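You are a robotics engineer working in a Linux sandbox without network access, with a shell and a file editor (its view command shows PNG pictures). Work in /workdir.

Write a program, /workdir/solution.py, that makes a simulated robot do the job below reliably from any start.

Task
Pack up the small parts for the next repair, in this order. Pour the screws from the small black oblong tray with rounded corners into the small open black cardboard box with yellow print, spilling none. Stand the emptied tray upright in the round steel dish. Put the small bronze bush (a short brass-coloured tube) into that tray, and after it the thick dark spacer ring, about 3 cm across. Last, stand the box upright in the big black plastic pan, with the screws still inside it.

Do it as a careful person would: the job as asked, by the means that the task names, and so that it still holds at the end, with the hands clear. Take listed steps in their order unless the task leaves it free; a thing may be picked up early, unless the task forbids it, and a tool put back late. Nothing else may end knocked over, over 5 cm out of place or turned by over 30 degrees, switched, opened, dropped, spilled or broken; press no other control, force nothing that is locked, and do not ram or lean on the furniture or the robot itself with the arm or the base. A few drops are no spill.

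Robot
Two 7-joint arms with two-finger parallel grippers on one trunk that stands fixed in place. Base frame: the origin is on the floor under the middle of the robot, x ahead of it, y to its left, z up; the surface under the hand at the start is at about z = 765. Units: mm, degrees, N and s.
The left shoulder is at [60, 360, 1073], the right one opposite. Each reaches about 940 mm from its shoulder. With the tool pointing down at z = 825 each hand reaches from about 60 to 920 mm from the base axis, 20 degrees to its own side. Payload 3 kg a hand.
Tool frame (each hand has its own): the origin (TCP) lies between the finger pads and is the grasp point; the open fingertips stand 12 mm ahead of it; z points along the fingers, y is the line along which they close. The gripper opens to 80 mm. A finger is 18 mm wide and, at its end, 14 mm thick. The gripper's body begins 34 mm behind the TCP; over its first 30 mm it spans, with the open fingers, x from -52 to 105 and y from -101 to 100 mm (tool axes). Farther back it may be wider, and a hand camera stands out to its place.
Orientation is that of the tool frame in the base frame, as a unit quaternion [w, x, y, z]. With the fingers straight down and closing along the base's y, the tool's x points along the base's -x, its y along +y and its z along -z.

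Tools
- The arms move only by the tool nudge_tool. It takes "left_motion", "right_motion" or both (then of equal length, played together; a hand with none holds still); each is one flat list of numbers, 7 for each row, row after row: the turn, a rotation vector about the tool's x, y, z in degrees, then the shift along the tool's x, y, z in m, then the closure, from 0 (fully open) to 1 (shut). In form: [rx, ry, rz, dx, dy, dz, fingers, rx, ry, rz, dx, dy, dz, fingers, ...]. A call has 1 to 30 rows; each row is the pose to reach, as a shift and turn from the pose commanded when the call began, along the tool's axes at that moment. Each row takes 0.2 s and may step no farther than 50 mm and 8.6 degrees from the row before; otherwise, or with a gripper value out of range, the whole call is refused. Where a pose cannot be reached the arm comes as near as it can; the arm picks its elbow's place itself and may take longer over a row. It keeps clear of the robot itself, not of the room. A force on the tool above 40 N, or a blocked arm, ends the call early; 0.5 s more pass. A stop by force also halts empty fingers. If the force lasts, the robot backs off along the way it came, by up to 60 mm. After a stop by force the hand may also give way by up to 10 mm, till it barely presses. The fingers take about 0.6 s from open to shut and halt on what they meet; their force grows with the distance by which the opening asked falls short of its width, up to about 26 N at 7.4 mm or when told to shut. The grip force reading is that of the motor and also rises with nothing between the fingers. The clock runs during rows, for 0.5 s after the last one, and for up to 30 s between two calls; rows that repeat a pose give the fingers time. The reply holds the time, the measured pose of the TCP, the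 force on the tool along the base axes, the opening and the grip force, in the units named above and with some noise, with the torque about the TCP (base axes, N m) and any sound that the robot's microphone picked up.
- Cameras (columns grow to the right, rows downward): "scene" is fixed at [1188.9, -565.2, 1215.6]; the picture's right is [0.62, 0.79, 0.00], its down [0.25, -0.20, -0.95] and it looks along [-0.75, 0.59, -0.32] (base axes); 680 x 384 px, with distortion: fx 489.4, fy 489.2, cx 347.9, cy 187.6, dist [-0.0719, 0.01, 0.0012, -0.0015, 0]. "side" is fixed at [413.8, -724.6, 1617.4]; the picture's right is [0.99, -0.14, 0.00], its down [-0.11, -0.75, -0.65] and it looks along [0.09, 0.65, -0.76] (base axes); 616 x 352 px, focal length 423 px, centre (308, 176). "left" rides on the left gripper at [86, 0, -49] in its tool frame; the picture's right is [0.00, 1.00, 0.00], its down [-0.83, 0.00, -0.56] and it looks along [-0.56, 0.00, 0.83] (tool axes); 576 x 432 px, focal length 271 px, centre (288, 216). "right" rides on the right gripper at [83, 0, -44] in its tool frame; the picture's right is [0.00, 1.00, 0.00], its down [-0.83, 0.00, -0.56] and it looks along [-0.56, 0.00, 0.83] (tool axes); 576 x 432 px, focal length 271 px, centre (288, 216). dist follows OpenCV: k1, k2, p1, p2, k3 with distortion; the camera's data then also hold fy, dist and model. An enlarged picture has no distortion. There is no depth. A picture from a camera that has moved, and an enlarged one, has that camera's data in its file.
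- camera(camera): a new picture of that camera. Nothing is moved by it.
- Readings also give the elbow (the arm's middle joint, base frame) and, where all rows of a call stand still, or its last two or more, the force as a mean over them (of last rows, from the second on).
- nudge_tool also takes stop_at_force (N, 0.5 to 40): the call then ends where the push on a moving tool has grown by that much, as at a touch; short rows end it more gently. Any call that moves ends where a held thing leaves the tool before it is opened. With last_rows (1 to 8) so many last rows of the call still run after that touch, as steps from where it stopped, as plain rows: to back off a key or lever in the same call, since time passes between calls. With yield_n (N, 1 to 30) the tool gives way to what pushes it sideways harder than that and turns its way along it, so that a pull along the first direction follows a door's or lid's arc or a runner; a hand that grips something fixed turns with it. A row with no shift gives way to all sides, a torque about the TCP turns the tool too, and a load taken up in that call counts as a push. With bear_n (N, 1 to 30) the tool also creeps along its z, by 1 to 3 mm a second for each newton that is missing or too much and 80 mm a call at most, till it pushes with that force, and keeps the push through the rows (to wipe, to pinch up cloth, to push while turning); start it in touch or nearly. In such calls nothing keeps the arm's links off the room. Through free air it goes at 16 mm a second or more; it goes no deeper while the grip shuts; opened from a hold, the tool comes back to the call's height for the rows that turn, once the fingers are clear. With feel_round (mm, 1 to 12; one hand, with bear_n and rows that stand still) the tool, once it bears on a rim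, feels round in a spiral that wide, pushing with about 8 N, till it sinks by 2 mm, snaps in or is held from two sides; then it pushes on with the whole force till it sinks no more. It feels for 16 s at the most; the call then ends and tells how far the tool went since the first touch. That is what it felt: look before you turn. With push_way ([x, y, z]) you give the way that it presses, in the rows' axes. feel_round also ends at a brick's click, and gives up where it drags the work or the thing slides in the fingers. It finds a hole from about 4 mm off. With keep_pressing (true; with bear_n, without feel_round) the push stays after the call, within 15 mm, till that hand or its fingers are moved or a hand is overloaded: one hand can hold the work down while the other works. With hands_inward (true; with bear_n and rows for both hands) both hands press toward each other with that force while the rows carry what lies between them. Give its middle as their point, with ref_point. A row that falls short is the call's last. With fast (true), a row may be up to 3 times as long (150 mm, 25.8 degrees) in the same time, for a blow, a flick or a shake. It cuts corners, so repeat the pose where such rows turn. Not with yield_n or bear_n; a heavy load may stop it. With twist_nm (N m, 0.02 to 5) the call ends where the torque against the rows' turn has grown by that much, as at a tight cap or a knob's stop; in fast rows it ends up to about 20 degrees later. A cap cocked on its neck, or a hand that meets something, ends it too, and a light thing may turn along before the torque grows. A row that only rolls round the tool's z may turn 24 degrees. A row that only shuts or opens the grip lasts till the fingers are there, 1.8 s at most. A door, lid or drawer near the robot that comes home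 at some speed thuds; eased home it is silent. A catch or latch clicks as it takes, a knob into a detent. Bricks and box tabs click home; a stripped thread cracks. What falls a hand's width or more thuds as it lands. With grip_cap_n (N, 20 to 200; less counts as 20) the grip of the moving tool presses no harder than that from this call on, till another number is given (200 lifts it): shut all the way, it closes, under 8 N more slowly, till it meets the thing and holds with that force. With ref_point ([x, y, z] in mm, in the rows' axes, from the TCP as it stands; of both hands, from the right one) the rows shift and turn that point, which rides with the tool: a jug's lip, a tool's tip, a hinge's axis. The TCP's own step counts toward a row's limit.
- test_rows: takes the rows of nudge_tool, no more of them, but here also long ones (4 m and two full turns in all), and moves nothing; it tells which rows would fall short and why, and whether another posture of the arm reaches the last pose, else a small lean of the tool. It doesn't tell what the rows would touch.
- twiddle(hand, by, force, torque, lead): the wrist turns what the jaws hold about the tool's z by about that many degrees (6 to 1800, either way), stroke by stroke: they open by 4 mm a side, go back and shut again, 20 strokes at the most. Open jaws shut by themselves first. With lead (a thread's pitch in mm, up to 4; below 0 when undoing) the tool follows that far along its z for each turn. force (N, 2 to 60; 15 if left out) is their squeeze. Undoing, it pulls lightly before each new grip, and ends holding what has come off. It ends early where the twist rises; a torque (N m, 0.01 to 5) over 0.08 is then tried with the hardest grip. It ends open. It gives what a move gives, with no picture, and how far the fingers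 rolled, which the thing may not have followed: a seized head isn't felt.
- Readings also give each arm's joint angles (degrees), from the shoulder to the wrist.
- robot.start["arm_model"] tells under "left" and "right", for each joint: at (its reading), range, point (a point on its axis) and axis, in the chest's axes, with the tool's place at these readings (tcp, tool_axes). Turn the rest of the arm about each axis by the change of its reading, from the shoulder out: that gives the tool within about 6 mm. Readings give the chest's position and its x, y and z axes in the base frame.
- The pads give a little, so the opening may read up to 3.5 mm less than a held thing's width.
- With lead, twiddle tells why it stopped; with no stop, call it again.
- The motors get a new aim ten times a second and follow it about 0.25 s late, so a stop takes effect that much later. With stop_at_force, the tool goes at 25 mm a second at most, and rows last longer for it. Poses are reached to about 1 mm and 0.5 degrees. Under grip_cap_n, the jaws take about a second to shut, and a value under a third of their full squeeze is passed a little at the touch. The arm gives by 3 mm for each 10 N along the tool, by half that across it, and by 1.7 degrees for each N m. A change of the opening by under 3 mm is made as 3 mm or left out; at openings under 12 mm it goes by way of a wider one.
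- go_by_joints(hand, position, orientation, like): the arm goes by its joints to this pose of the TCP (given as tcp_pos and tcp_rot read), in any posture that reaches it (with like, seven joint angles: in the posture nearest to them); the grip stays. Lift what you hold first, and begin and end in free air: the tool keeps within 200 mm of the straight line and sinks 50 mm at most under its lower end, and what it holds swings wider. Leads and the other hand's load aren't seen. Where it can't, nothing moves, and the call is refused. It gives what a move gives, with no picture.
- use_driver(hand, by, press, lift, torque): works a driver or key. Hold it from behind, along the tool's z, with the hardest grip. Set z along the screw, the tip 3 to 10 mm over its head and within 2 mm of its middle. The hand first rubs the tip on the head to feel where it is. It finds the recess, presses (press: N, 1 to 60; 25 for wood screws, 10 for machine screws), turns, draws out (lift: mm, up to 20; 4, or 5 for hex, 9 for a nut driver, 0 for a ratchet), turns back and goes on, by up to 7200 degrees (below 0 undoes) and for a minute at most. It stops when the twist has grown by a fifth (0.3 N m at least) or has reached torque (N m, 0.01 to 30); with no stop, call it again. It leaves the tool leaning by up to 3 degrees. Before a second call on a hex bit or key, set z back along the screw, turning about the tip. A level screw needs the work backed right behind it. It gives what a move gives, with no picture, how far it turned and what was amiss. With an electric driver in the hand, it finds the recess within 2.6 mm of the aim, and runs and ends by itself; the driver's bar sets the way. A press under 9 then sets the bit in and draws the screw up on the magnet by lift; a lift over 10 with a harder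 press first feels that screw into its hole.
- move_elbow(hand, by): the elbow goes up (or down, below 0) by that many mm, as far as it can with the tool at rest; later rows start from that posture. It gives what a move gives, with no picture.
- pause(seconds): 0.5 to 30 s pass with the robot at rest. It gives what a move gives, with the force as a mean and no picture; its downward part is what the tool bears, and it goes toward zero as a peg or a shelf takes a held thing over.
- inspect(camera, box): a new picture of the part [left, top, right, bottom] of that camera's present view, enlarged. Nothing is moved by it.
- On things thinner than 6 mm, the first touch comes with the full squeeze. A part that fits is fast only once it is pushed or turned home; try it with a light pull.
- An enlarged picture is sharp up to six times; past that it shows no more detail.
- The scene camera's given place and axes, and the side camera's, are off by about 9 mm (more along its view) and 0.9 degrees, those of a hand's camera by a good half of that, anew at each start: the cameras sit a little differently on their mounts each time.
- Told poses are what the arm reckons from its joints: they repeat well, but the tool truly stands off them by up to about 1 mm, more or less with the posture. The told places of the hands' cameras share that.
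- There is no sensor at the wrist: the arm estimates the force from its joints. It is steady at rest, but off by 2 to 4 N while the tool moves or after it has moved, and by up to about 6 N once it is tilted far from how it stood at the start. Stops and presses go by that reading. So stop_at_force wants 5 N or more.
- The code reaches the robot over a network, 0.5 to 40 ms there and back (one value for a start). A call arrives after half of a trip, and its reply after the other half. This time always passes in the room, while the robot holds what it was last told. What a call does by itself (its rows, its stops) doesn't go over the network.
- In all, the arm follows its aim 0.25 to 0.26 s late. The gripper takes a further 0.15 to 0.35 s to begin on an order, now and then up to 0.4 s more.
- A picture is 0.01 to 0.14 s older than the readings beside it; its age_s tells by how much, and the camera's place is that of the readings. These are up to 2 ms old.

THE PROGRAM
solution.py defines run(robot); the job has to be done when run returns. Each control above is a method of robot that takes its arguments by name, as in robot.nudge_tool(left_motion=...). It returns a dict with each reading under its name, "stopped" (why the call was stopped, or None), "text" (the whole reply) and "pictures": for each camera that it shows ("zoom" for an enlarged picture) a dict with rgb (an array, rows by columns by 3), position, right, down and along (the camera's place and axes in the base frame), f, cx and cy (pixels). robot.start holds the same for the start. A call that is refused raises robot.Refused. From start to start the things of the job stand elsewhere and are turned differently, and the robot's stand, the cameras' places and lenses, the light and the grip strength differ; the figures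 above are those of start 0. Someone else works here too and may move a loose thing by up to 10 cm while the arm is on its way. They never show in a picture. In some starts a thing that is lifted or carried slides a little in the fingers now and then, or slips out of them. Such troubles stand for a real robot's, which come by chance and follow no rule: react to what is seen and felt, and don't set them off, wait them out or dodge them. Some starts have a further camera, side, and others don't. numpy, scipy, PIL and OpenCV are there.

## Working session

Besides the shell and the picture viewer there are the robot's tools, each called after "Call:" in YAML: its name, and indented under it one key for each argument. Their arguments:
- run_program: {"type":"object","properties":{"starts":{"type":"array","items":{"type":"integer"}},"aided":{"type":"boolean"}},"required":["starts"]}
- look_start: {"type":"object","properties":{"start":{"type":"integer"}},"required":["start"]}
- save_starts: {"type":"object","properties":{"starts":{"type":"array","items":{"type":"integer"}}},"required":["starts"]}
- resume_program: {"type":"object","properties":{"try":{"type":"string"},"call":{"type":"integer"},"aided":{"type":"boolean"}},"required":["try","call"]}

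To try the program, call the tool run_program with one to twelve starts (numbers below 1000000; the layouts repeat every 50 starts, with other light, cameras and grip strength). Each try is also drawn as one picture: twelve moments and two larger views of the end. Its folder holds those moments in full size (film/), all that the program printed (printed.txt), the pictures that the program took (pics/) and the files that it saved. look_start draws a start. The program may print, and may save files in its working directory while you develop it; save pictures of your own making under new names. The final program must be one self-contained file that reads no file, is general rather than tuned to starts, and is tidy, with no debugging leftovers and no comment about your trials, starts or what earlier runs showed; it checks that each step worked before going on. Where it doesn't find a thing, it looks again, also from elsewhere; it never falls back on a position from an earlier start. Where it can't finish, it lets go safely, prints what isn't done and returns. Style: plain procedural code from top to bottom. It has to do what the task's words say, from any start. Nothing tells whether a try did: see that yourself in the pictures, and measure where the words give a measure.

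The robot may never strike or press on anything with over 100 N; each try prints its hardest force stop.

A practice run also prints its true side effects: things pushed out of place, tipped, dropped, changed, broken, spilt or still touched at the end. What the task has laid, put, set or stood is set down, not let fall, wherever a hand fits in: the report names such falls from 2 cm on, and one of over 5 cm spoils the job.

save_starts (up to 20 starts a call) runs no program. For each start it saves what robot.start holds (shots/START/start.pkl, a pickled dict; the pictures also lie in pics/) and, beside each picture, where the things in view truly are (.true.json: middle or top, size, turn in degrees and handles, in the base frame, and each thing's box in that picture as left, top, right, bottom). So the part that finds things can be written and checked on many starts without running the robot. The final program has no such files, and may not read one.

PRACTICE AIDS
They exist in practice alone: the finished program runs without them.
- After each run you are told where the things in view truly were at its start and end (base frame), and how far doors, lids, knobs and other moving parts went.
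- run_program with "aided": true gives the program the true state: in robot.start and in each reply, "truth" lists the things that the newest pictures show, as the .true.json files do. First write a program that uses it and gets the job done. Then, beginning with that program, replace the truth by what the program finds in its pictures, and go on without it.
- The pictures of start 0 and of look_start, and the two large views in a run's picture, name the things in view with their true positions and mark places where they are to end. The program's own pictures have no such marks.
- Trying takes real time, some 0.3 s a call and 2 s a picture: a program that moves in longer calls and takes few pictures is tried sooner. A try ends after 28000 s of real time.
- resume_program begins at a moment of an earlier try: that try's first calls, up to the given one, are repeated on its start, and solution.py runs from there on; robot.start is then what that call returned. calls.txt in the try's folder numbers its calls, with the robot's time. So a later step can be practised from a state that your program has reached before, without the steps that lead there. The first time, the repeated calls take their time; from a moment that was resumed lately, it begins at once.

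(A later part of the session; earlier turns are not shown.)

Call:
run_program:
  starts: [200,201,202,203,204,205,206,207,208,209,210,249]

```text
start 200: the program ran to its end; ended at 290 s after 156 calls; force stops 0; side effects: none; picture: runs/035_start200/film.png
truly, at the start (base frame, mm): screw tray middle [850.0, 124.0, 776.0], turned -28.0 degrees; box of wood screws middle [341.0, 22.0, 786.0], turned 1.0 degrees; screw middle [825.0, 142.0, 772.0], turned 76.0 degrees; screw middle [838.0, 122.0, 772.0], turned -4.0 degrees; screw middle [858.0, 130.0, 772.0], turned 146.0 degrees; steel parts dish middle [365.0, 174.0, 781.0], turned 0.0 degrees; bronze bush middle [248.0, 171.0, 769.0], turned -121.0 degrees; spacer ring middle [343.0, 337.0, 766.0], turned -99.0 degrees; drain pan middle [333.0, -271.0, 789.0], turned 67.0 degrees; compressor shaft middle [576.0, 354.0, 878.0], turned to -0.0 degrees (shut 0.0, open 360.0); compressor middle [580.0, 361.0, 820.0], turned -90.0 degrees; socket wrench middle [534.0, 250.0, 768.0], turned 4.0 degrees; cold chisel middle [629.0, 283.0, 770.0], turned 1.0 degrees; hook pick middle [597.0, 219.0, 769.0], turned -32.0 degrees; 8 mm spanner middle [661.0, 224.0, 767.0], turned 147.0 degrees; short socket middle [715.0, 261.0, 776.0], turned 5.0 degrees
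truly, at the end (base frame, mm): screw tray middle [367.0, 172.0, 785.0], turned 120.0 degrees; box of wood screws middle [335.0, -268.0, 790.0], turned -113.0 degrees; screw middle [335.0, -265.0, 770.0], turned 128.0 degrees; screw middle [345.0, -279.0, 770.0], turned 144.0 degrees; screw middle [353.0, -268.0, 770.0], turned -31.0 degrees; screw middle [350.0, -297.0, 770.0], turned -29.0 degrees; steel parts dish middle [365.0, 174.0, 781.0], turned 0.0 degrees; bronze bush middle [351.0, 203.0, 787.0], turned -116.0 degrees; spacer ring middle [372.0, 163.0, 784.0], turned -127.0 degrees; drain pan middle [333.0, -271.0, 789.0], turned 67.0 degrees
truly, parts that move: compressor shaft turns from 0 (shut) to 360 (open) degrees: -0 at the start, -0 to -0 on the way, -0 at the end; puller left jaw turns from -8 (shut) to 30 (open) degrees: -0 at the start, -0 to 0.3 on the way, 0.3 at the end; puller tip slides from -50 (shut) to 20 (open) mm: -0 at the start, -0 to -0 on the way, -0 at the end; puller screw turns from 0 (shut) to 360 (open) degrees: -0 at the start, -0 to -0 on the way, -0 at the end; puller right jaw turns from -8 (shut) to 30 (open) degrees: -0 at the start, -0 to 0.3 on the way, 0.3 at the end; long nose pliers handle turns from 0 (shut) to 32 (open) degrees: 0 at the start, 0 to 0 on the way, 0 at the end; pulley bearing turns from 0 (shut) to 360 (open) degrees: -0 at the start, -0 to -0 on the way, -0 at the end
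The job is done.

start 201: the program ran to its end; ended at 349 s after 192 calls; force stops 0; side effects: none; picture: runs/035_start201/film.png
truly, at the start (base frame, mm): screw tray middle [900.0, 74.0, 776.0], turned -28.0 degrees; box of wood screws middle [415.0, -93.0, 786.0], turned -37.0 degrees; steel parts dish middle [330.0, 154.0, 781.0], turned 33.0 degrees; bronze bush middle [269.0, -29.0, 769.0], turned 63.0 degrees; spacer ring middle [378.0, 474.0, 766.0], turned -35.0 degrees; drain pan middle [461.0, -406.0, 789.0], turned -45.0 degrees; compressor shaft middle [626.0, 304.0, 878.0], turned to -0.0 degrees (shut 0.0, open 360.0); screwdriver middle [720.0, -101.0, 778.0], turned 17.0 degrees; compressor middle [630.0, 311.0, 820.0], turned -90.0 degrees; long nose pliers middle [745.0, -141.0, 770.0], turned 14.0 degrees; long nose pliers handle middle [732.0, -128.0, 770.0], turned to 0.0 degrees (shut 0.0, open 32.0); club hammer middle [719.0, -194.0, 780.0], turned 6.0 degrees; deep socket middle [692.0, 5.0, 773.0], turned -129.0 degrees; socket wrench middle [584.0, 200.0, 768.0], turned 4.0 degrees; cold chisel middle [679.0, 233.0, 770.0], turned 1.0 degrees
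truly, at the end (base frame, mm): screw tray middle [330.0, 152.0, 785.0], turned 120.0 degrees; box of wood screws middle [460.0, -402.0, 790.0], turned -46.0 degrees; screw middle [478.0, -380.0, 770.0], turned -41.0 degrees; screw middle [461.0, -394.0, 774.0], turned 89.0 degrees; screw middle [473.0, -416.0, 770.0], turned 127.0 degrees; steel parts dish middle [330.0, 154.0, 781.0], turned 33.0 degrees; bronze bush middle [347.0, 123.0, 787.0], turned 66.0 degrees; spacer ring middle [327.0, 161.0, 784.0], turned 16.0 degrees; drain pan middle [461.0, -406.0, 789.0], turned -45.0 degrees
truly, parts that move: compressor shaft turns from 0 (shut) to 360 (open) degrees: -0 at the start, -0 to -0 on the way, -0 at the end; long nose pliers handle turns from 0 (shut) to 32 (open) degrees: 0 at the start, 0 to 0 on the way, 0 at the end; puller left jaw turns from -8 (shut) to 30 (open) degrees: -0 at the start, -0 to 0.3 on the way, 0.3 at the end; puller tip slides from -50 (shut) to 20 (open) mm: -0 at the start, -0 to -0 on the way, 0 at the end; pulley bearing turns from 0 (shut) to 360 (open) degrees: -0 at the start, -0 to -0 on the way, -0 at the end; puller right jaw turns from -8 (shut) to 30 (open) degrees: -0 at the start, -0 to 0.1 on the way, 0.1 at the end; puller screw turns from 0 (shut) to 360 (open) degrees: -0 at the start, -0 to -0 on the way, 0 at the end; straight circlip pliers handle turns from 0 (shut) to 32 (open) degrees: 0 at the start, 0 to 0 on the way, 0 at the end
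The job is done.

start 202: the program ran to its end; ended at 348 s after 193 calls; force stops 0; side effects: none; picture: runs/035_start202/film.png
truly, at the start (base frame, mm): screw tray middle [850.0, 74.0, 776.0], turned -28.0 degrees; box of wood screws middle [251.0, -52.0, 786.0], turned 7.0 degrees; screw middle [838.0, 72.0, 772.0], turned -4.0 degrees; screw middle [858.0, 80.0, 772.0], turned 146.0 degrees; screw middle [874.0, 59.0, 772.0], turned 46.0 degrees; steel parts dish middle [374.0, 113.0, 781.0], turned -179.0 degrees; bronze bush middle [391.0, -184.0, 769.0], turned -46.0 degrees; spacer ring middle [248.0, 114.0, 766.0], turned -70.0 degrees; drain pan middle [320.0, -346.0, 789.0], turned -153.0 degrees; compressor shaft middle [576.0, 304.0, 878.0], turned to -0.0 degrees (shut 0.0, open 360.0); compressor middle [580.0, 311.0, 820.0], turned -90.0 degrees; hook pick middle [597.0, 169.0, 769.0], turned -32.0 degrees; 8 mm spanner middle [661.0, 174.0, 767.0], turned 147.0 degrees; cold chisel middle [629.0, 233.0, 770.0], turned 1.0 degrees; short socket middle [715.0, 211.0, 776.0], turned 5.0 degrees; socket wrench middle [534.0, 200.0, 768.0], turned 4.0 degrees
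truly, at the end (base frame, mm): screw tray middle [374.0, 111.0, 785.0], turned 40.0 degrees; box of wood screws middle [319.0, -348.0, 790.0], turned 27.0 degrees; screw middle [291.0, -344.0, 770.0], turned -112.0 degrees; screw middle [328.0, -317.0, 770.0], turned -138.0 degrees; screw middle [308.0, -338.0, 770.0], turned 163.0 degrees; screw middle [312.0, -323.0, 770.0], turned 62.0 degrees; steel parts dish middle [374.0, 113.0, 781.0], turned -179.0 degrees; bronze bush middle [399.0, 135.0, 787.0], turned -16.0 degrees; spacer ring middle [365.0, 106.0, 784.0], turned -104.0 degrees; drain pan middle [320.0, -346.0, 789.0], turned -153.0 degrees
truly, parts that move: compressor shaft turns from 0 (shut) to 360 (open) degrees: -0 at the start, -0 to -0 on the way, -0 at the end; puller left jaw turns from -8 (shut) to 30 (open) degrees: -0 at the start, -0 to 0.5 on the way, 0.5 at the end; puller tip slides from -50 (shut) to 20 (open) mm: -0 at the start, -0 to -0 on the way, 0 at the end; puller screw turns from 0 (shut) to 360 (open) degrees: -0 at the start, -0 to -0 on the way, 0 at the end; long nose pliers handle turns from 0 (shut) to 32 (open) degrees: 0 at the start, 0 to 0 on the way, 0 at the end; puller right jaw turns from -8 (shut) to 30 (open) degrees: -0 at the start, -0 to 0.1 on the way, 0.1 at the end; pulley bearing turns from 0 (shut) to 360 (open) degrees: -0 at the start, -0 to -0 on the way, -0 at the end
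Trouble: the box has slipped out of the fingers.
The job is done.

start 203: the program ran to its end; ended at 290 s after 153 calls; force stops 0; side effects: none; picture: runs/035_start203/film.png
truly, at the start (base frame, mm): screw tray middle [900.0, -26.0, 776.0], turned -28.0 degrees; box of wood screws middle [496.0, -105.0, 786.0], turned -78.0 degrees; screw middle [908.0, -20.0, 772.0], turned 146.0 degrees; steel parts dish middle [345.0, 96.0, 781.0], turned 68.0 degrees; bronze bush middle [368.0, -121.0, 769.0], turned -65.0 degrees; spacer ring middle [404.0, 237.0, 766.0], turned 158.0 degrees; drain pan middle [326.0, -361.0, 789.0], turned 94.0 degrees; compressor shaft middle [626.0, 204.0, 878.0], turned to -0.0 degrees (shut 0.0, open 360.0); compressor middle [630.0, 211.0, 820.0], turned -90.0 degrees; screwdriver middle [720.0, -201.0, 778.0], turned 17.0 degrees; socket wrench middle [584.0, 100.0, 768.0], turned 4.0 degrees; cold chisel middle [679.0, 134.0, 770.0], turned 1.0 degrees; hook pick middle [647.0, 69.0, 769.0], turned -32.0 degrees; long nose pliers handle middle [732.0, -228.0, 770.0], turned to 0.0 degrees (shut 0.0, open 32.0); deep socket middle [692.0, -94.0, 773.0], turned -129.0 degrees; 8 mm spanner middle [711.0, 74.0, 767.0], turned 147.0 degrees
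truly, at the end (base frame, mm): screw tray middle [345.0, 95.0, 785.0], turned 80.0 degrees; box of wood screws middle [327.0, -363.0, 790.0], turned 95.0 degrees; screw middle [306.0, -409.0, 770.0], turned 174.0 degrees; screw middle [319.0, -393.0, 770.0], turned 102.0 degrees; screw middle [316.0, -371.0, 770.0], turned -144.0 degrees; screw middle [307.0, -362.0, 770.0], turned 167.0 degrees; steel parts dish middle [345.0, 96.0, 781.0], turned 68.0 degrees; bronze bush middle [341.0, 60.0, 787.0], turned -89.0 degrees; spacer ring middle [348.0, 104.0, 784.0], turned 108.0 degrees; drain pan middle [326.0, -361.0, 789.0], turned 94.0 degrees
truly, parts that move: compressor shaft turns from 0 (shut) to 360 (open) degrees: -0 at the start, -0 to -0 on the way, -0 at the end; long nose pliers handle turns from 0 (shut) to 32 (open) degrees: 0 at the start, 0 to 0 on the way, 0 at the end; puller tip slides from -50 (shut) to 20 (open) mm: -0 at the start, -0 to -0 on the way, -0 at the end; puller right jaw turns from -8 (shut) to 30 (open) degrees: -0 at the start, -0 to -0 on the way, 0 at the end; puller left jaw turns from -8 (shut) to 30 (open) degrees: -0 at the start, -0 to 0.3 on the way, 0.3 at the end; puller screw turns from 0 (shut) to 360 (open) degrees: -0 at the start, -0 to -0 on the way, -0 at the end; straight circlip pliers handle turns from 0 (shut) to 32 (open) degrees: 0 at the start, 0 to 0 on the way, 0 at the end
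The job is done.

start 204: the program ran to its end; ended at 284 s after 153 calls; force stops 0; side effects: none; picture: runs/035_start204/film.png
truly, at the start (base frame, mm): screw tray middle [850.0, 24.0, 776.0], turned -28.0 degrees; box of wood screws middle [424.0, -97.0, 786.0], turned -180.0 degrees; steel parts dish middle [360.0, 100.0, 781.0], turned -90.0 degrees; bronze bush middle [332.0, -89.0, 769.0], turned -131.0 degrees; spacer ring middle [419.0, 410.0, 766.0], turned 136.0 degrees; drain pan middle [350.0, -407.0, 789.0], turned 14.0 degrees; compressor shaft middle [576.0, 254.0, 878.0], turned to -0.0 degrees (shut 0.0, open 360.0); compressor middle [580.0, 261.0, 820.0], turned -90.0 degrees; socket wrench middle [534.0, 150.0, 768.0], turned 4.0 degrees; screwdriver middle [670.0, -151.0, 778.0], turned 17.0 degrees; cold chisel middle [629.0, 183.0, 770.0], turned 1.0 degrees; hook pick middle [597.0, 119.0, 769.0], turned -32.0 degrees; 8 mm spanner middle [661.0, 124.0, 767.0], turned 147.0 degrees; long nose pliers handle middle [682.0, -178.0, 770.0], turned to 0.0 degrees (shut 0.0, open 32.0); long nose pliers middle [695.0, -191.0, 770.0], turned 14.0 degrees
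truly, at the end (base frame, mm): screw tray middle [359.0, 100.0, 785.0], turned -60.0 degrees; box of wood screws middle [370.0, -402.0, 790.0], turned -166.0 degrees; steel parts dish middle [360.0, 100.0, 781.0], turned -90.0 degrees; bronze bush middle [377.0, 70.0, 787.0], turned -116.0 degrees; spacer ring middle [356.0, 108.0, 784.0], turned 146.0 degrees; drain pan middle [350.0, -407.0, 789.0], turned 14.0 degrees
truly, parts that move: compressor shaft turns from 0 (shut) to 360 (open) degrees: -0 at the start, -0 to -0 on the way, -0 at the end; long nose pliers handle turns from 0 (shut) to 32 (open) degrees: 0 at the start, 0 to 0 on the way, 0 at the end; puller left jaw turns from -8 (shut) to 30 (open) degrees: -0 at the start, -0 to -0 on the way, 0 at the end; straight circlip pliers handle turns from 0 (shut) to 32 (open) degrees: 0 at the start, 0 to 0 on the way, 0 at the end; puller tip slides from -50 (shut) to 20 (open) mm: -0 at the start, -0 to -0 on the way, -0 at the end; puller right jaw turns from -8 (shut) to 30 (open) degrees: -0 at the start, -0.1 to -0 on the way, -0.1 at the end; puller screw turns from 0 (shut) to 360 (open) degrees: -0 at the start, -0 to -0 on the way, -0 at the end; second case latch turns from 0 (shut) to 100 (open) degrees: -0 at the start, -0 to -0 on the way, -0 at the end
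The job is done.

start 205: the program ran to its end; ended at 419 s after 212 calls; force stops 0; side effects: none; picture: runs/035_start205/film.png
truly, at the start (base frame, mm): screw tray middle [900.0, 74.0, 776.0], turned -28.0 degrees; box of wood screws middle [412.0, -12.0, 786.0], turned 88.0 degrees; screw middle [875.0, 92.0, 772.0], turned 76.0 degrees; screw middle [888.0, 72.0, 772.0], turned -4.0 degrees; screw middle [924.0, 59.0, 772.0], turned 46.0 degrees; steel parts dish middle [337.0, 204.0, 781.0], turned -177.0 degrees; bronze bush middle [401.0, -174.0, 769.0], turned -13.0 degrees; spacer ring middle [328.0, 333.0, 766.0], turned 161.0 degrees; drain pan middle [445.0, -390.0, 789.0], turned -150.0 degrees; compressor shaft middle [626.0, 304.0, 878.0], turned to -0.0 degrees (shut 0.0, open 360.0); compressor middle [630.0, 311.0, 820.0], turned -90.0 degrees; screwdriver middle [720.0, -101.0, 778.0], turned 17.0 degrees; cold chisel middle [679.0, 233.0, 770.0], turned 1.0 degrees; socket wrench middle [584.0, 200.0, 768.0], turned 4.0 degrees; long nose pliers middle [745.0, -141.0, 770.0], turned 14.0 degrees; long nose pliers handle middle [732.0, -128.0, 770.0], turned to 0.0 degrees (shut 0.0, open 32.0)
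truly, at the end (base frame, mm): screw tray middle [336.0, 204.0, 785.0], turned 121.0 degrees; box of wood screws middle [445.0, -390.0, 790.0], turned 30.0 degrees; screw middle [437.0, -401.0, 770.0], turned -58.0 degrees; screw middle [432.0, -382.0, 770.0], turned 103.0 degrees; screw middle [470.0, -346.0, 770.0], turned 62.0 degrees; steel parts dish middle [337.0, 204.0, 781.0], turned -177.0 degrees; bronze bush middle [354.0, 174.0, 787.0], turned -48.0 degrees; spacer ring middle [332.0, 213.0, 784.0], turned 132.0 degrees; drain pan middle [445.0, -390.0, 789.0], turned -150.0 degrees
truly, parts that move: compressor shaft turns from 0 (shut) to 360 (open) degrees: -0 at the start, -0 to -0 on the way, -0 at the end; long nose pliers handle turns from 0 (shut) to 32 (open) degrees: 0 at the start, 0 to 0 on the way, 0 at the end; puller left jaw turns from -8 (shut) to 30 (open) degrees: -0 at the start, -0 to 0.5 on the way, 0.5 at the end; pulley bearing turns from 0 (shut) to 360 (open) degrees: -0 at the start, -0 to -0 on the way, -0 at the end; puller right jaw turns from -8 (shut) to 30 (open) degrees: -0 at the start, -0 to 0.2 on the way, 0.2 at the end; puller tip slides from -50 (shut) to 20 (open) mm: -0 at the start, -0 to -0 on the way, 0 at the end; puller screw turns from 0 (shut) to 360 (open) degrees: -0 at the start, -0 to -0 on the way, 0 at the end; straight circlip pliers handle turns from 0 (shut) to 32 (open) degrees: 0 at the start, 0 to 0 on the way, 0 at the end
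Trouble: the tray has slipped out of the fingers.
Trouble: the fingers did not close on the tray.
The job is done.

start 206: the program ran to its end; ended at 290 s after 155 calls; force stops 0; side effects: none; picture: runs/035_start206/film.png
truly, at the start (base frame, mm): screw tray middle [900.0, 74.0, 776.0], turned -28.0 degrees; box of wood screws middle [483.0, -30.0, 786.0], turned -16.0 degrees; screw middle [875.0, 92.0, 772.0], turned 76.0 degrees; screw middle [908.0, 80.0, 772.0], turned 146.0 degrees; steel parts dish middle [397.0, 129.0, 781.0], turned 11.0 degrees; bronze bush middle [400.0, 260.0, 769.0], turned 107.0 degrees; spacer ring middle [481.0, 334.0, 766.0], turned 90.0 degrees; drain pan middle [318.0, -234.0, 789.0], turned 93.0 degrees; compressor shaft middle [626.0, 304.0, 878.0], turned to -0.0 degrees (shut 0.0, open 360.0); compressor middle [630.0, 311.0, 820.0], turned -90.0 degrees; socket wrench middle [584.0, 200.0, 768.0], turned 4.0 degrees; cold chisel middle [679.0, 233.0, 770.0], turned 1.0 degrees; screwdriver middle [720.0, -101.0, 778.0], turned 17.0 degrees; long nose pliers handle middle [732.0, -128.0, 770.0], turned to 0.0 degrees (shut 0.0, open 32.0); long nose pliers middle [745.0, -141.0, 770.0], turned 14.0 degrees; clutch plate middle [794.0, 336.0, 775.0], turned -80.0 degrees
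truly, at the end (base frame, mm): screw tray middle [397.0, 127.0, 785.0], turned 80.0 degrees; box of wood screws middle [318.0, -231.0, 790.0], turned -87.0 degrees; screw middle [347.0, -239.0, 770.0], turned -75.0 degrees; screw middle [341.0, -249.0, 770.0], turned -94.0 degrees; screw middle [334.0, -219.0, 770.0], turned -34.0 degrees; screw middle [325.0, -251.0, 770.0], turned -73.0 degrees; steel parts dish middle [397.0, 129.0, 781.0], turned 11.0 degrees; bronze bush middle [401.0, 162.0, 787.0], turned 159.0 degrees; spacer ring middle [396.0, 118.0, 784.0], turned 80.0 degrees; drain pan middle [318.0, -234.0, 789.0], turned 93.0 degrees
truly, parts that move: compressor shaft turns from 0 (shut) to 360 (open) degrees: -0 at the start, -0 to -0 on the way, -0 at the end; long nose pliers handle turns from 0 (shut) to 32 (open) degrees: 0 at the start, 0 to 0 on the way, 0 at the end; puller left jaw turns from -8 (shut) to 30 (open) degrees: -0 at the start, -0.4 to -0 on the way, -0.4 at the end; pulley bearing turns from 0 (shut) to 360 (open) degrees: -0 at the start, -0 to -0 on the way, -0 at the end; puller right jaw turns from -8 (shut) to 30 (open) degrees: -0 at the start, -0 to 0.3 on the way, 0.3 at the end; puller tip slides from -50 (shut) to 20 (open) mm: -0 at the start, -0 to -0 on the way, 0 at the end; puller screw turns from 0 (shut) to 360 (open) degrees: -0 at the start, -0 to -0 on the way, 0 at the end; straight circlip pliers handle turns from 0 (shut) to 32 (open) degrees: 0 at the start, 0 to 0 on the way, 0 at the end
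The job is done.

start 207: the program ran to its end; ended at 298 s after 156 calls; force stops 0; side effects: none; picture: runs/035_start207/film.png
truly, at the start (base frame, mm): screw tray middle [850.0, 24.0, 776.0], turned -28.0 degrees; box of wood screws middle [383.0, -37.0, 786.0], turned 62.0 degrees; steel parts dish middle [276.0, 186.0, 781.0], turned 94.0 degrees; bronze bush middle [220.0, -179.0, 769.0], turned 94.0 degrees; spacer ring middle [442.0, 411.0, 766.0], turned -67.0 degrees; drain pan middle [344.0, -411.0, 789.0], turned 99.0 degrees; compressor shaft middle [576.0, 254.0, 878.0], turned to -0.0 degrees (shut 0.0, open 360.0); compressor middle [580.0, 261.0, 820.0], turned -90.0 degrees; screwdriver middle [670.0, -151.0, 778.0], turned 17.0 degrees; socket wrench middle [534.0, 150.0, 768.0], turned 4.0 degrees; cold chisel middle [629.0, 183.0, 770.0], turned 1.0 degrees; long nose pliers middle [695.0, -191.0, 770.0], turned 14.0 degrees; long nose pliers handle middle [682.0, -178.0, 770.0], turned to 0.0 degrees (shut 0.0, open 32.0); hook pick middle [597.0, 119.0, 769.0], turned -32.0 degrees; club hammer middle [669.0, -244.0, 780.0], turned 6.0 degrees; 8 mm spanner middle [661.0, 124.0, 767.0], turned 147.0 degrees
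truly, at the end (base frame, mm): screw tray middle [274.0, 187.0, 785.0], turned 0.0 degrees; box of wood screws middle [345.0, -412.0, 790.0], turned -82.0 degrees; screw middle [320.0, -443.0, 770.0], turned -92.0 degrees; screw middle [320.0, -417.0, 770.0], turned -178.0 degrees; screw middle [326.0, -433.0, 770.0], turned 140.0 degrees; screw middle [318.0, -401.0, 770.0], turned 124.0 degrees; steel parts dish middle [276.0, 186.0, 781.0], turned 94.0 degrees; spacer ring middle [264.0, 187.0, 784.0], turned -117.0 degrees; drain pan middle [344.0, -411.0, 789.0], turned 99.0 degrees
truly, parts that move: compressor shaft turns from 0 (shut) to 360 (open) degrees: -0 at the start, -0 to -0 on the way, -0 at the end; long nose pliers handle turns from 0 (shut) to 32 (open) degrees: 0 at the start, 0 to 0 on the way, 0 at the end; puller left jaw turns from -8 (shut) to 30 (open) degrees: -0 at the start, -0.4 to -0 on the way, -0.4 at the end; straight circlip pliers handle turns from 0 (shut) to 32 (open) degrees: 0 at the start, 0 to 0 on the way, 0 at the end; puller tip slides from -50 (shut) to 20 (open) mm: -0 at the start, -0 to -0 on the way, 0 at the end; puller right jaw turns from -8 (shut) to 30 (open) degrees: -0 at the start, -0.1 to -0 on the way, -0.1 at the end; puller screw turns from 0 (shut) to 360 (open) degrees: -0 at the start, -0 to -0 on the way, 0 at the end; second case latch turns from 0 (shut) to 100 (open) degrees: -0 at the start, -0 to -0 on the way, -0 at the end
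The job is done.

start 208: the program ran to its end; ended at 321 s after 174 calls; force stops 0; side effects: none; picture: runs/035_start208/film.png
truly, at the start (base frame, mm): screw tray middle [900.0, 74.0, 776.0], turned -28.0 degrees; box of wood screws middle [334.0, -89.0, 786.0], turned -43.0 degrees; steel parts dish middle [389.0, 96.0, 781.0], turned -116.0 degrees; bronze bush middle [477.0, -117.0, 769.0], turned -26.0 degrees; spacer ring middle [432.0, 509.0, 766.0], turned -89.0 degrees; drain pan middle [415.0, -390.0, 789.0], turned -99.0 degrees; compressor shaft middle [626.0, 304.0, 878.0], turned to -0.0 degrees (shut 0.0, open 360.0); compressor middle [630.0, 311.0, 820.0], turned -90.0 degrees; socket wrench middle [584.0, 200.0, 768.0], turned 4.0 degrees; cold chisel middle [679.0, 233.0, 770.0], turned 1.0 degrees; hook pick middle [647.0, 169.0, 769.0], turned -32.0 degrees; 8 mm spanner middle [711.0, 174.0, 767.0], turned 147.0 degrees; short socket middle [765.0, 211.0, 776.0], turned 5.0 degrees; extension bar middle [664.0, 44.0, 770.0], turned -164.0 degrees; circlip middle [802.0, 203.0, 766.0], turned -150.0 degrees; deep socket middle [692.0, 5.0, 773.0], turned -129.0 degrees
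truly, at the end (base frame, mm): screw tray middle [390.0, 93.0, 785.0], turned 100.0 degrees; box of wood screws middle [416.0, -393.0, 790.0], turned -84.0 degrees; screw middle [439.0, -375.0, 770.0], turned 7.0 degrees; screw middle [442.0, -386.0, 770.0], turned -71.0 degrees; screw middle [431.0, -386.0, 770.0], turned -9.0 degrees; screw middle [427.0, -392.0, 770.0], turned -4.0 degrees; steel parts dish middle [389.0, 96.0, 781.0], turned -116.0 degrees; spacer ring middle [392.0, 85.0, 784.0], turned -119.0 degrees; drain pan middle [415.0, -390.0, 789.0], turned -99.0 degrees
truly, parts that move: compressor shaft turns from 0 (shut) to 360 (open) degrees: -0 at the start, -0 to -0 on the way, -0 at the end; puller left jaw turns from -8 (shut) to 30 (open) degrees: -0 at the start, -0 to -0 on the way, 0 at the end; puller tip slides from -50 (shut) to 20 (open) mm: -0 at the start, -0 to -0 on the way, -0 at the end; long nose pliers handle turns from 0 (shut) to 32 (open) degrees: 0 at the start, 0 to 0 on the way, 0 at the end; pulley bearing turns from 0 (shut) to 360 (open) degrees: -0 at the start, -0 to -0 on the way, -0 at the end; puller right jaw turns from -8 (shut) to 30 (open) degrees: -0 at the start, -0 to 0.2 on the way, 0.2 at the end; puller screw turns from 0 (shut) to 360 (open) degrees: -0 at the start, -0 to -0 on the way, -0 at the end; straight circlip pliers handle turns from 0 (shut) to 32 (open) degrees: 0 at the start, 0 to 0 on the way, 0 at the end
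The job is done.

start 209: the program ran to its end; ended at 362 s after 195 calls; force stops 0; side effects: none; picture: runs/035_start209/film.png
truly, at the start (base frame, mm): screw tray middle [900.0, 24.0, 776.0], turned -28.0 degrees; box of wood screws middle [510.0, -114.0, 786.0], turned -105.0 degrees; screw middle [875.0, 42.0, 772.0], turned 76.0 degrees; screw middle [888.0, 22.0, 772.0], turned -4.0 degrees; screw middle [908.0, 30.0, 772.0], turned 146.0 degrees; steel parts dish middle [321.0, 159.0, 781.0], turned -90.0 degrees; bronze bush middle [383.0, -107.0, 769.0], turned 118.0 degrees; spacer ring middle [485.0, 365.0, 766.0], turned 31.0 degrees; drain pan middle [361.0, -503.0, 789.0], turned 85.0 degrees; compressor shaft middle [626.0, 254.0, 878.0], turned to -0.0 degrees (shut 0.0, open 360.0); compressor middle [630.0, 261.0, 820.0], turned -90.0 degrees; cold chisel middle [679.0, 183.0, 770.0], turned 1.0 degrees; socket wrench middle [584.0, 150.0, 768.0], turned 4.0 degrees; hook pick middle [647.0, 119.0, 769.0], turned -32.0 degrees; short socket middle [765.0, 161.0, 776.0], turned 5.0 degrees; 8 mm spanner middle [711.0, 124.0, 767.0], turned 147.0 degrees
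truly, at the end (base frame, mm): screw tray middle [322.0, 159.0, 785.0], turned 100.0 degrees; box of wood screws middle [359.0, -500.0, 790.0], turned -80.0 degrees; screw middle [374.0, -514.0, 770.0], turned -76.0 degrees; screw middle [377.0, -499.0, 770.0], turned 16.0 degrees; screw middle [365.0, -456.0, 770.0], turned -14.0 degrees; screw middle [361.0, -530.0, 770.0], turned 80.0 degrees; steel parts dish middle [321.0, 159.0, 781.0], turned -90.0 degrees; bronze bush middle [316.0, 192.0, 787.0], turned 169.0 degrees; spacer ring middle [322.0, 150.0, 784.0], turned 21.0 degrees; drain pan middle [361.0, -503.0, 789.0], turned 85.0 degrees
truly, parts that move: compressor shaft turns from 0 (shut) to 360 (open) degrees: -0 at the start, -0 to -0 on the way, -0 at the end; long nose pliers handle turns from 0 (shut) to 32 (open) degrees: 0 at the start, 0 to 0 on the way, 0 at the end; puller tip slides from -50 (shut) to 20 (open) mm: -0 at the start, -0 to -0 on the way, -0 at the end; puller right jaw turns from -8 (shut) to 30 (open) degrees: -0 at the start, -0 to 0.1 on the way, 0.1 at the end; puller left jaw turns from -8 (shut) to 30 (open) degrees: -0 at the start, -0 to -0 on the way, 0 at the end; puller screw turns from 0 (shut) to 360 (open) degrees: -0 at the start, -0 to -0 on the way, -0 at the end
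Trouble: the box has slipped out of the fingers.
The job is done.

start 210: the program ran to its end; ended at 286 s after 154 calls; force stops 0; side effects: none; picture: runs/035_start210/film.png
truly, at the start (base frame, mm): screw tray middle [900.0, 74.0, 776.0], turned -28.0 degrees; box of wood screws middle [411.0, -96.0, 786.0], turned -169.0 degrees; screw middle [908.0, 80.0, 772.0], turned 146.0 degrees; steel parts dish middle [353.0, 155.0, 781.0], turned 52.0 degrees; bronze bush middle [484.0, 110.0, 769.0], turned -103.0 degrees; spacer ring middle [373.0, 488.0, 766.0], turned -152.0 degrees; drain pan middle [386.0, -429.0, 789.0], turned 158.0 degrees; compressor shaft middle [626.0, 304.0, 878.0], turned to -0.0 degrees (shut 0.0, open 360.0); compressor middle [630.0, 311.0, 820.0], turned -90.0 degrees; screwdriver middle [720.0, -101.0, 778.0], turned 17.0 degrees; long nose pliers middle [745.0, -141.0, 770.0], turned 14.0 degrees; socket wrench middle [584.0, 200.0, 768.0], turned 4.0 degrees; club hammer middle [719.0, -194.0, 780.0], turned 6.0 degrees; long nose pliers handle middle [732.0, -128.0, 770.0], turned to 0.0 degrees (shut 0.0, open 32.0)
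truly, at the end (base frame, mm): screw tray middle [353.0, 154.0, 785.0], turned 120.0 degrees; box of wood screws middle [386.0, -429.0, 790.0], turned 158.0 degrees; screw middle [389.0, -399.0, 774.0], turned 78.0 degrees; screw middle [383.0, -410.0, 770.0], turned 37.0 degrees; screw middle [400.0, -408.0, 770.0], turned 24.0 degrees; steel parts dish middle [353.0, 155.0, 781.0], turned 52.0 degrees; bronze bush middle [339.0, 185.0, 787.0], turned -72.0 degrees; spacer ring middle [358.0, 147.0, 784.0], turned -122.0 degrees; drain pan middle [386.0, -429.0, 789.0], turned 158.0 degrees
truly, parts that move: compressor shaft turns from 0 (shut) to 360 (open) degrees: -0 at the start, -0 to -0 on the way, -0 at the end; long nose pliers handle turns from 0 (shut) to 32 (open) degrees: 0 at the start, 0 to 0 on the way, 0 at the end; puller left jaw turns from -8 (shut) to 30 (open) degrees: -0 at the start, -0 to 0.1 on the way, 0 at the end; puller tip slides from -50 (shut) to 20 (open) mm: -0 at the start, -0 to -0 on the way, 0 at the end; pulley bearing turns from 0 (shut) to 360 (open) degrees: -0 at the start, -0 to -0 on the way, -0 at the end; puller right jaw turns from -8 (shut) to 30 (open) degrees: -0 at the start, -0 to -0 on the way, 0 at the end; puller screw turns from 0 (shut) to 360 (open) degrees: -0 at the start, -0 to -0 on the way, 0 at the end; straight circlip pliers handle turns from 0 (shut) to 32 (open) degrees: 0 at the start, 0 to 0 on the way, 0 at the end
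The job is done.

start 249: the program ran to its end; ended at 301 s after 154 calls; force stops 0; side effects: none; picture: runs/035_start249/film.png
truly, at the start (base frame, mm): screw tray middle [900.0, 124.0, 776.0], turned -28.0 degrees; box of wood screws middle [487.0, -48.0, 786.0], turned 3.0 degrees; steel parts dish middle [361.0, 354.0, 781.0], turned -129.0 degrees; bronze bush middle [280.0, 108.0, 769.0], turned 125.0 degrees; spacer ring middle [465.0, 549.0, 766.0], turned 47.0 degrees; drain pan middle [508.0, -382.0, 789.0], turned 32.0 degrees; compressor shaft middle [626.0, 354.0, 878.0], turned to -0.0 degrees (shut 0.0, open 360.0); screwdriver middle [720.0, -51.0, 778.0], turned 17.0 degrees; compressor middle [630.0, 361.0, 820.0], turned -90.0 degrees; long nose pliers handle middle [732.0, -78.0, 770.0], turned to 0.0 degrees (shut 0.0, open 32.0); long nose pliers middle [745.0, -91.0, 770.0], turned 14.0 degrees; club hammer middle [719.0, -144.0, 780.0], turned 6.0 degrees; deep socket middle [692.0, 55.0, 773.0], turned -129.0 degrees; socket wrench middle [584.0, 250.0, 768.0], turned 4.0 degrees; puller tip middle [753.0, 65.0, 774.0], slid to -0.0 (shut -50.0, open 20.0); extension bar middle [664.0, 94.0, 770.0], turned -164.0 degrees
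truly, at the end (base frame, mm): screw tray middle [364.0, 353.0, 785.0], turned 160.0 degrees; box of wood screws middle [504.0, -385.0, 790.0], turned 32.0 degrees; screw middle [497.0, -365.0, 774.0], turned -170.0 degrees; screw middle [497.0, -380.0, 774.0], turned -31.0 degrees; screw middle [510.0, -354.0, 770.0], turned 123.0 degrees; steel parts dish middle [361.0, 354.0, 781.0], turned -129.0 degrees; bronze bush middle [333.0, 365.0, 787.0], turned -167.0 degrees; spacer ring middle [375.0, 351.0, 784.0], turned -4.0 degrees; drain pan middle [508.0, -382.0, 789.0], turned 32.0 degrees
truly, parts that move: compressor shaft turns from 0 (shut) to 360 (open) degrees: -0 at the start, -0 to -0 on the way, -0 at the end; long nose pliers handle turns from 0 (shut) to 32 (open) degrees: 0 at the start, 0 to 0 on the way, 0 at the end; puller tip slides from -50 (shut) to 20 (open) mm: -0 at the start, -0 to -0 on the way, -0 at the end; puller left jaw turns from -8 (shut) to 30 (open) degrees: -0 at the start, -0 to -0 on the way, -0 at the end; puller right jaw turns from -8 (shut) to 30 (open) degrees: -0 at the start, -0 to -0 on the way, -0 at the end; puller screw turns from 0 (shut) to 360 (open) degrees: -0 at the start, -0 to -0 on the way, -0 at the end; pulley bearing turns from 0 (shut) to 360 (open) degrees: -0 at the start, -0 to -0 on the way, -0 at the end; straight circlip pliers handle turns from 0 (shut) to 32 (open) degrees: 0 at the start, 0 to 0 on the way, 0 at the end
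The job is done.
```

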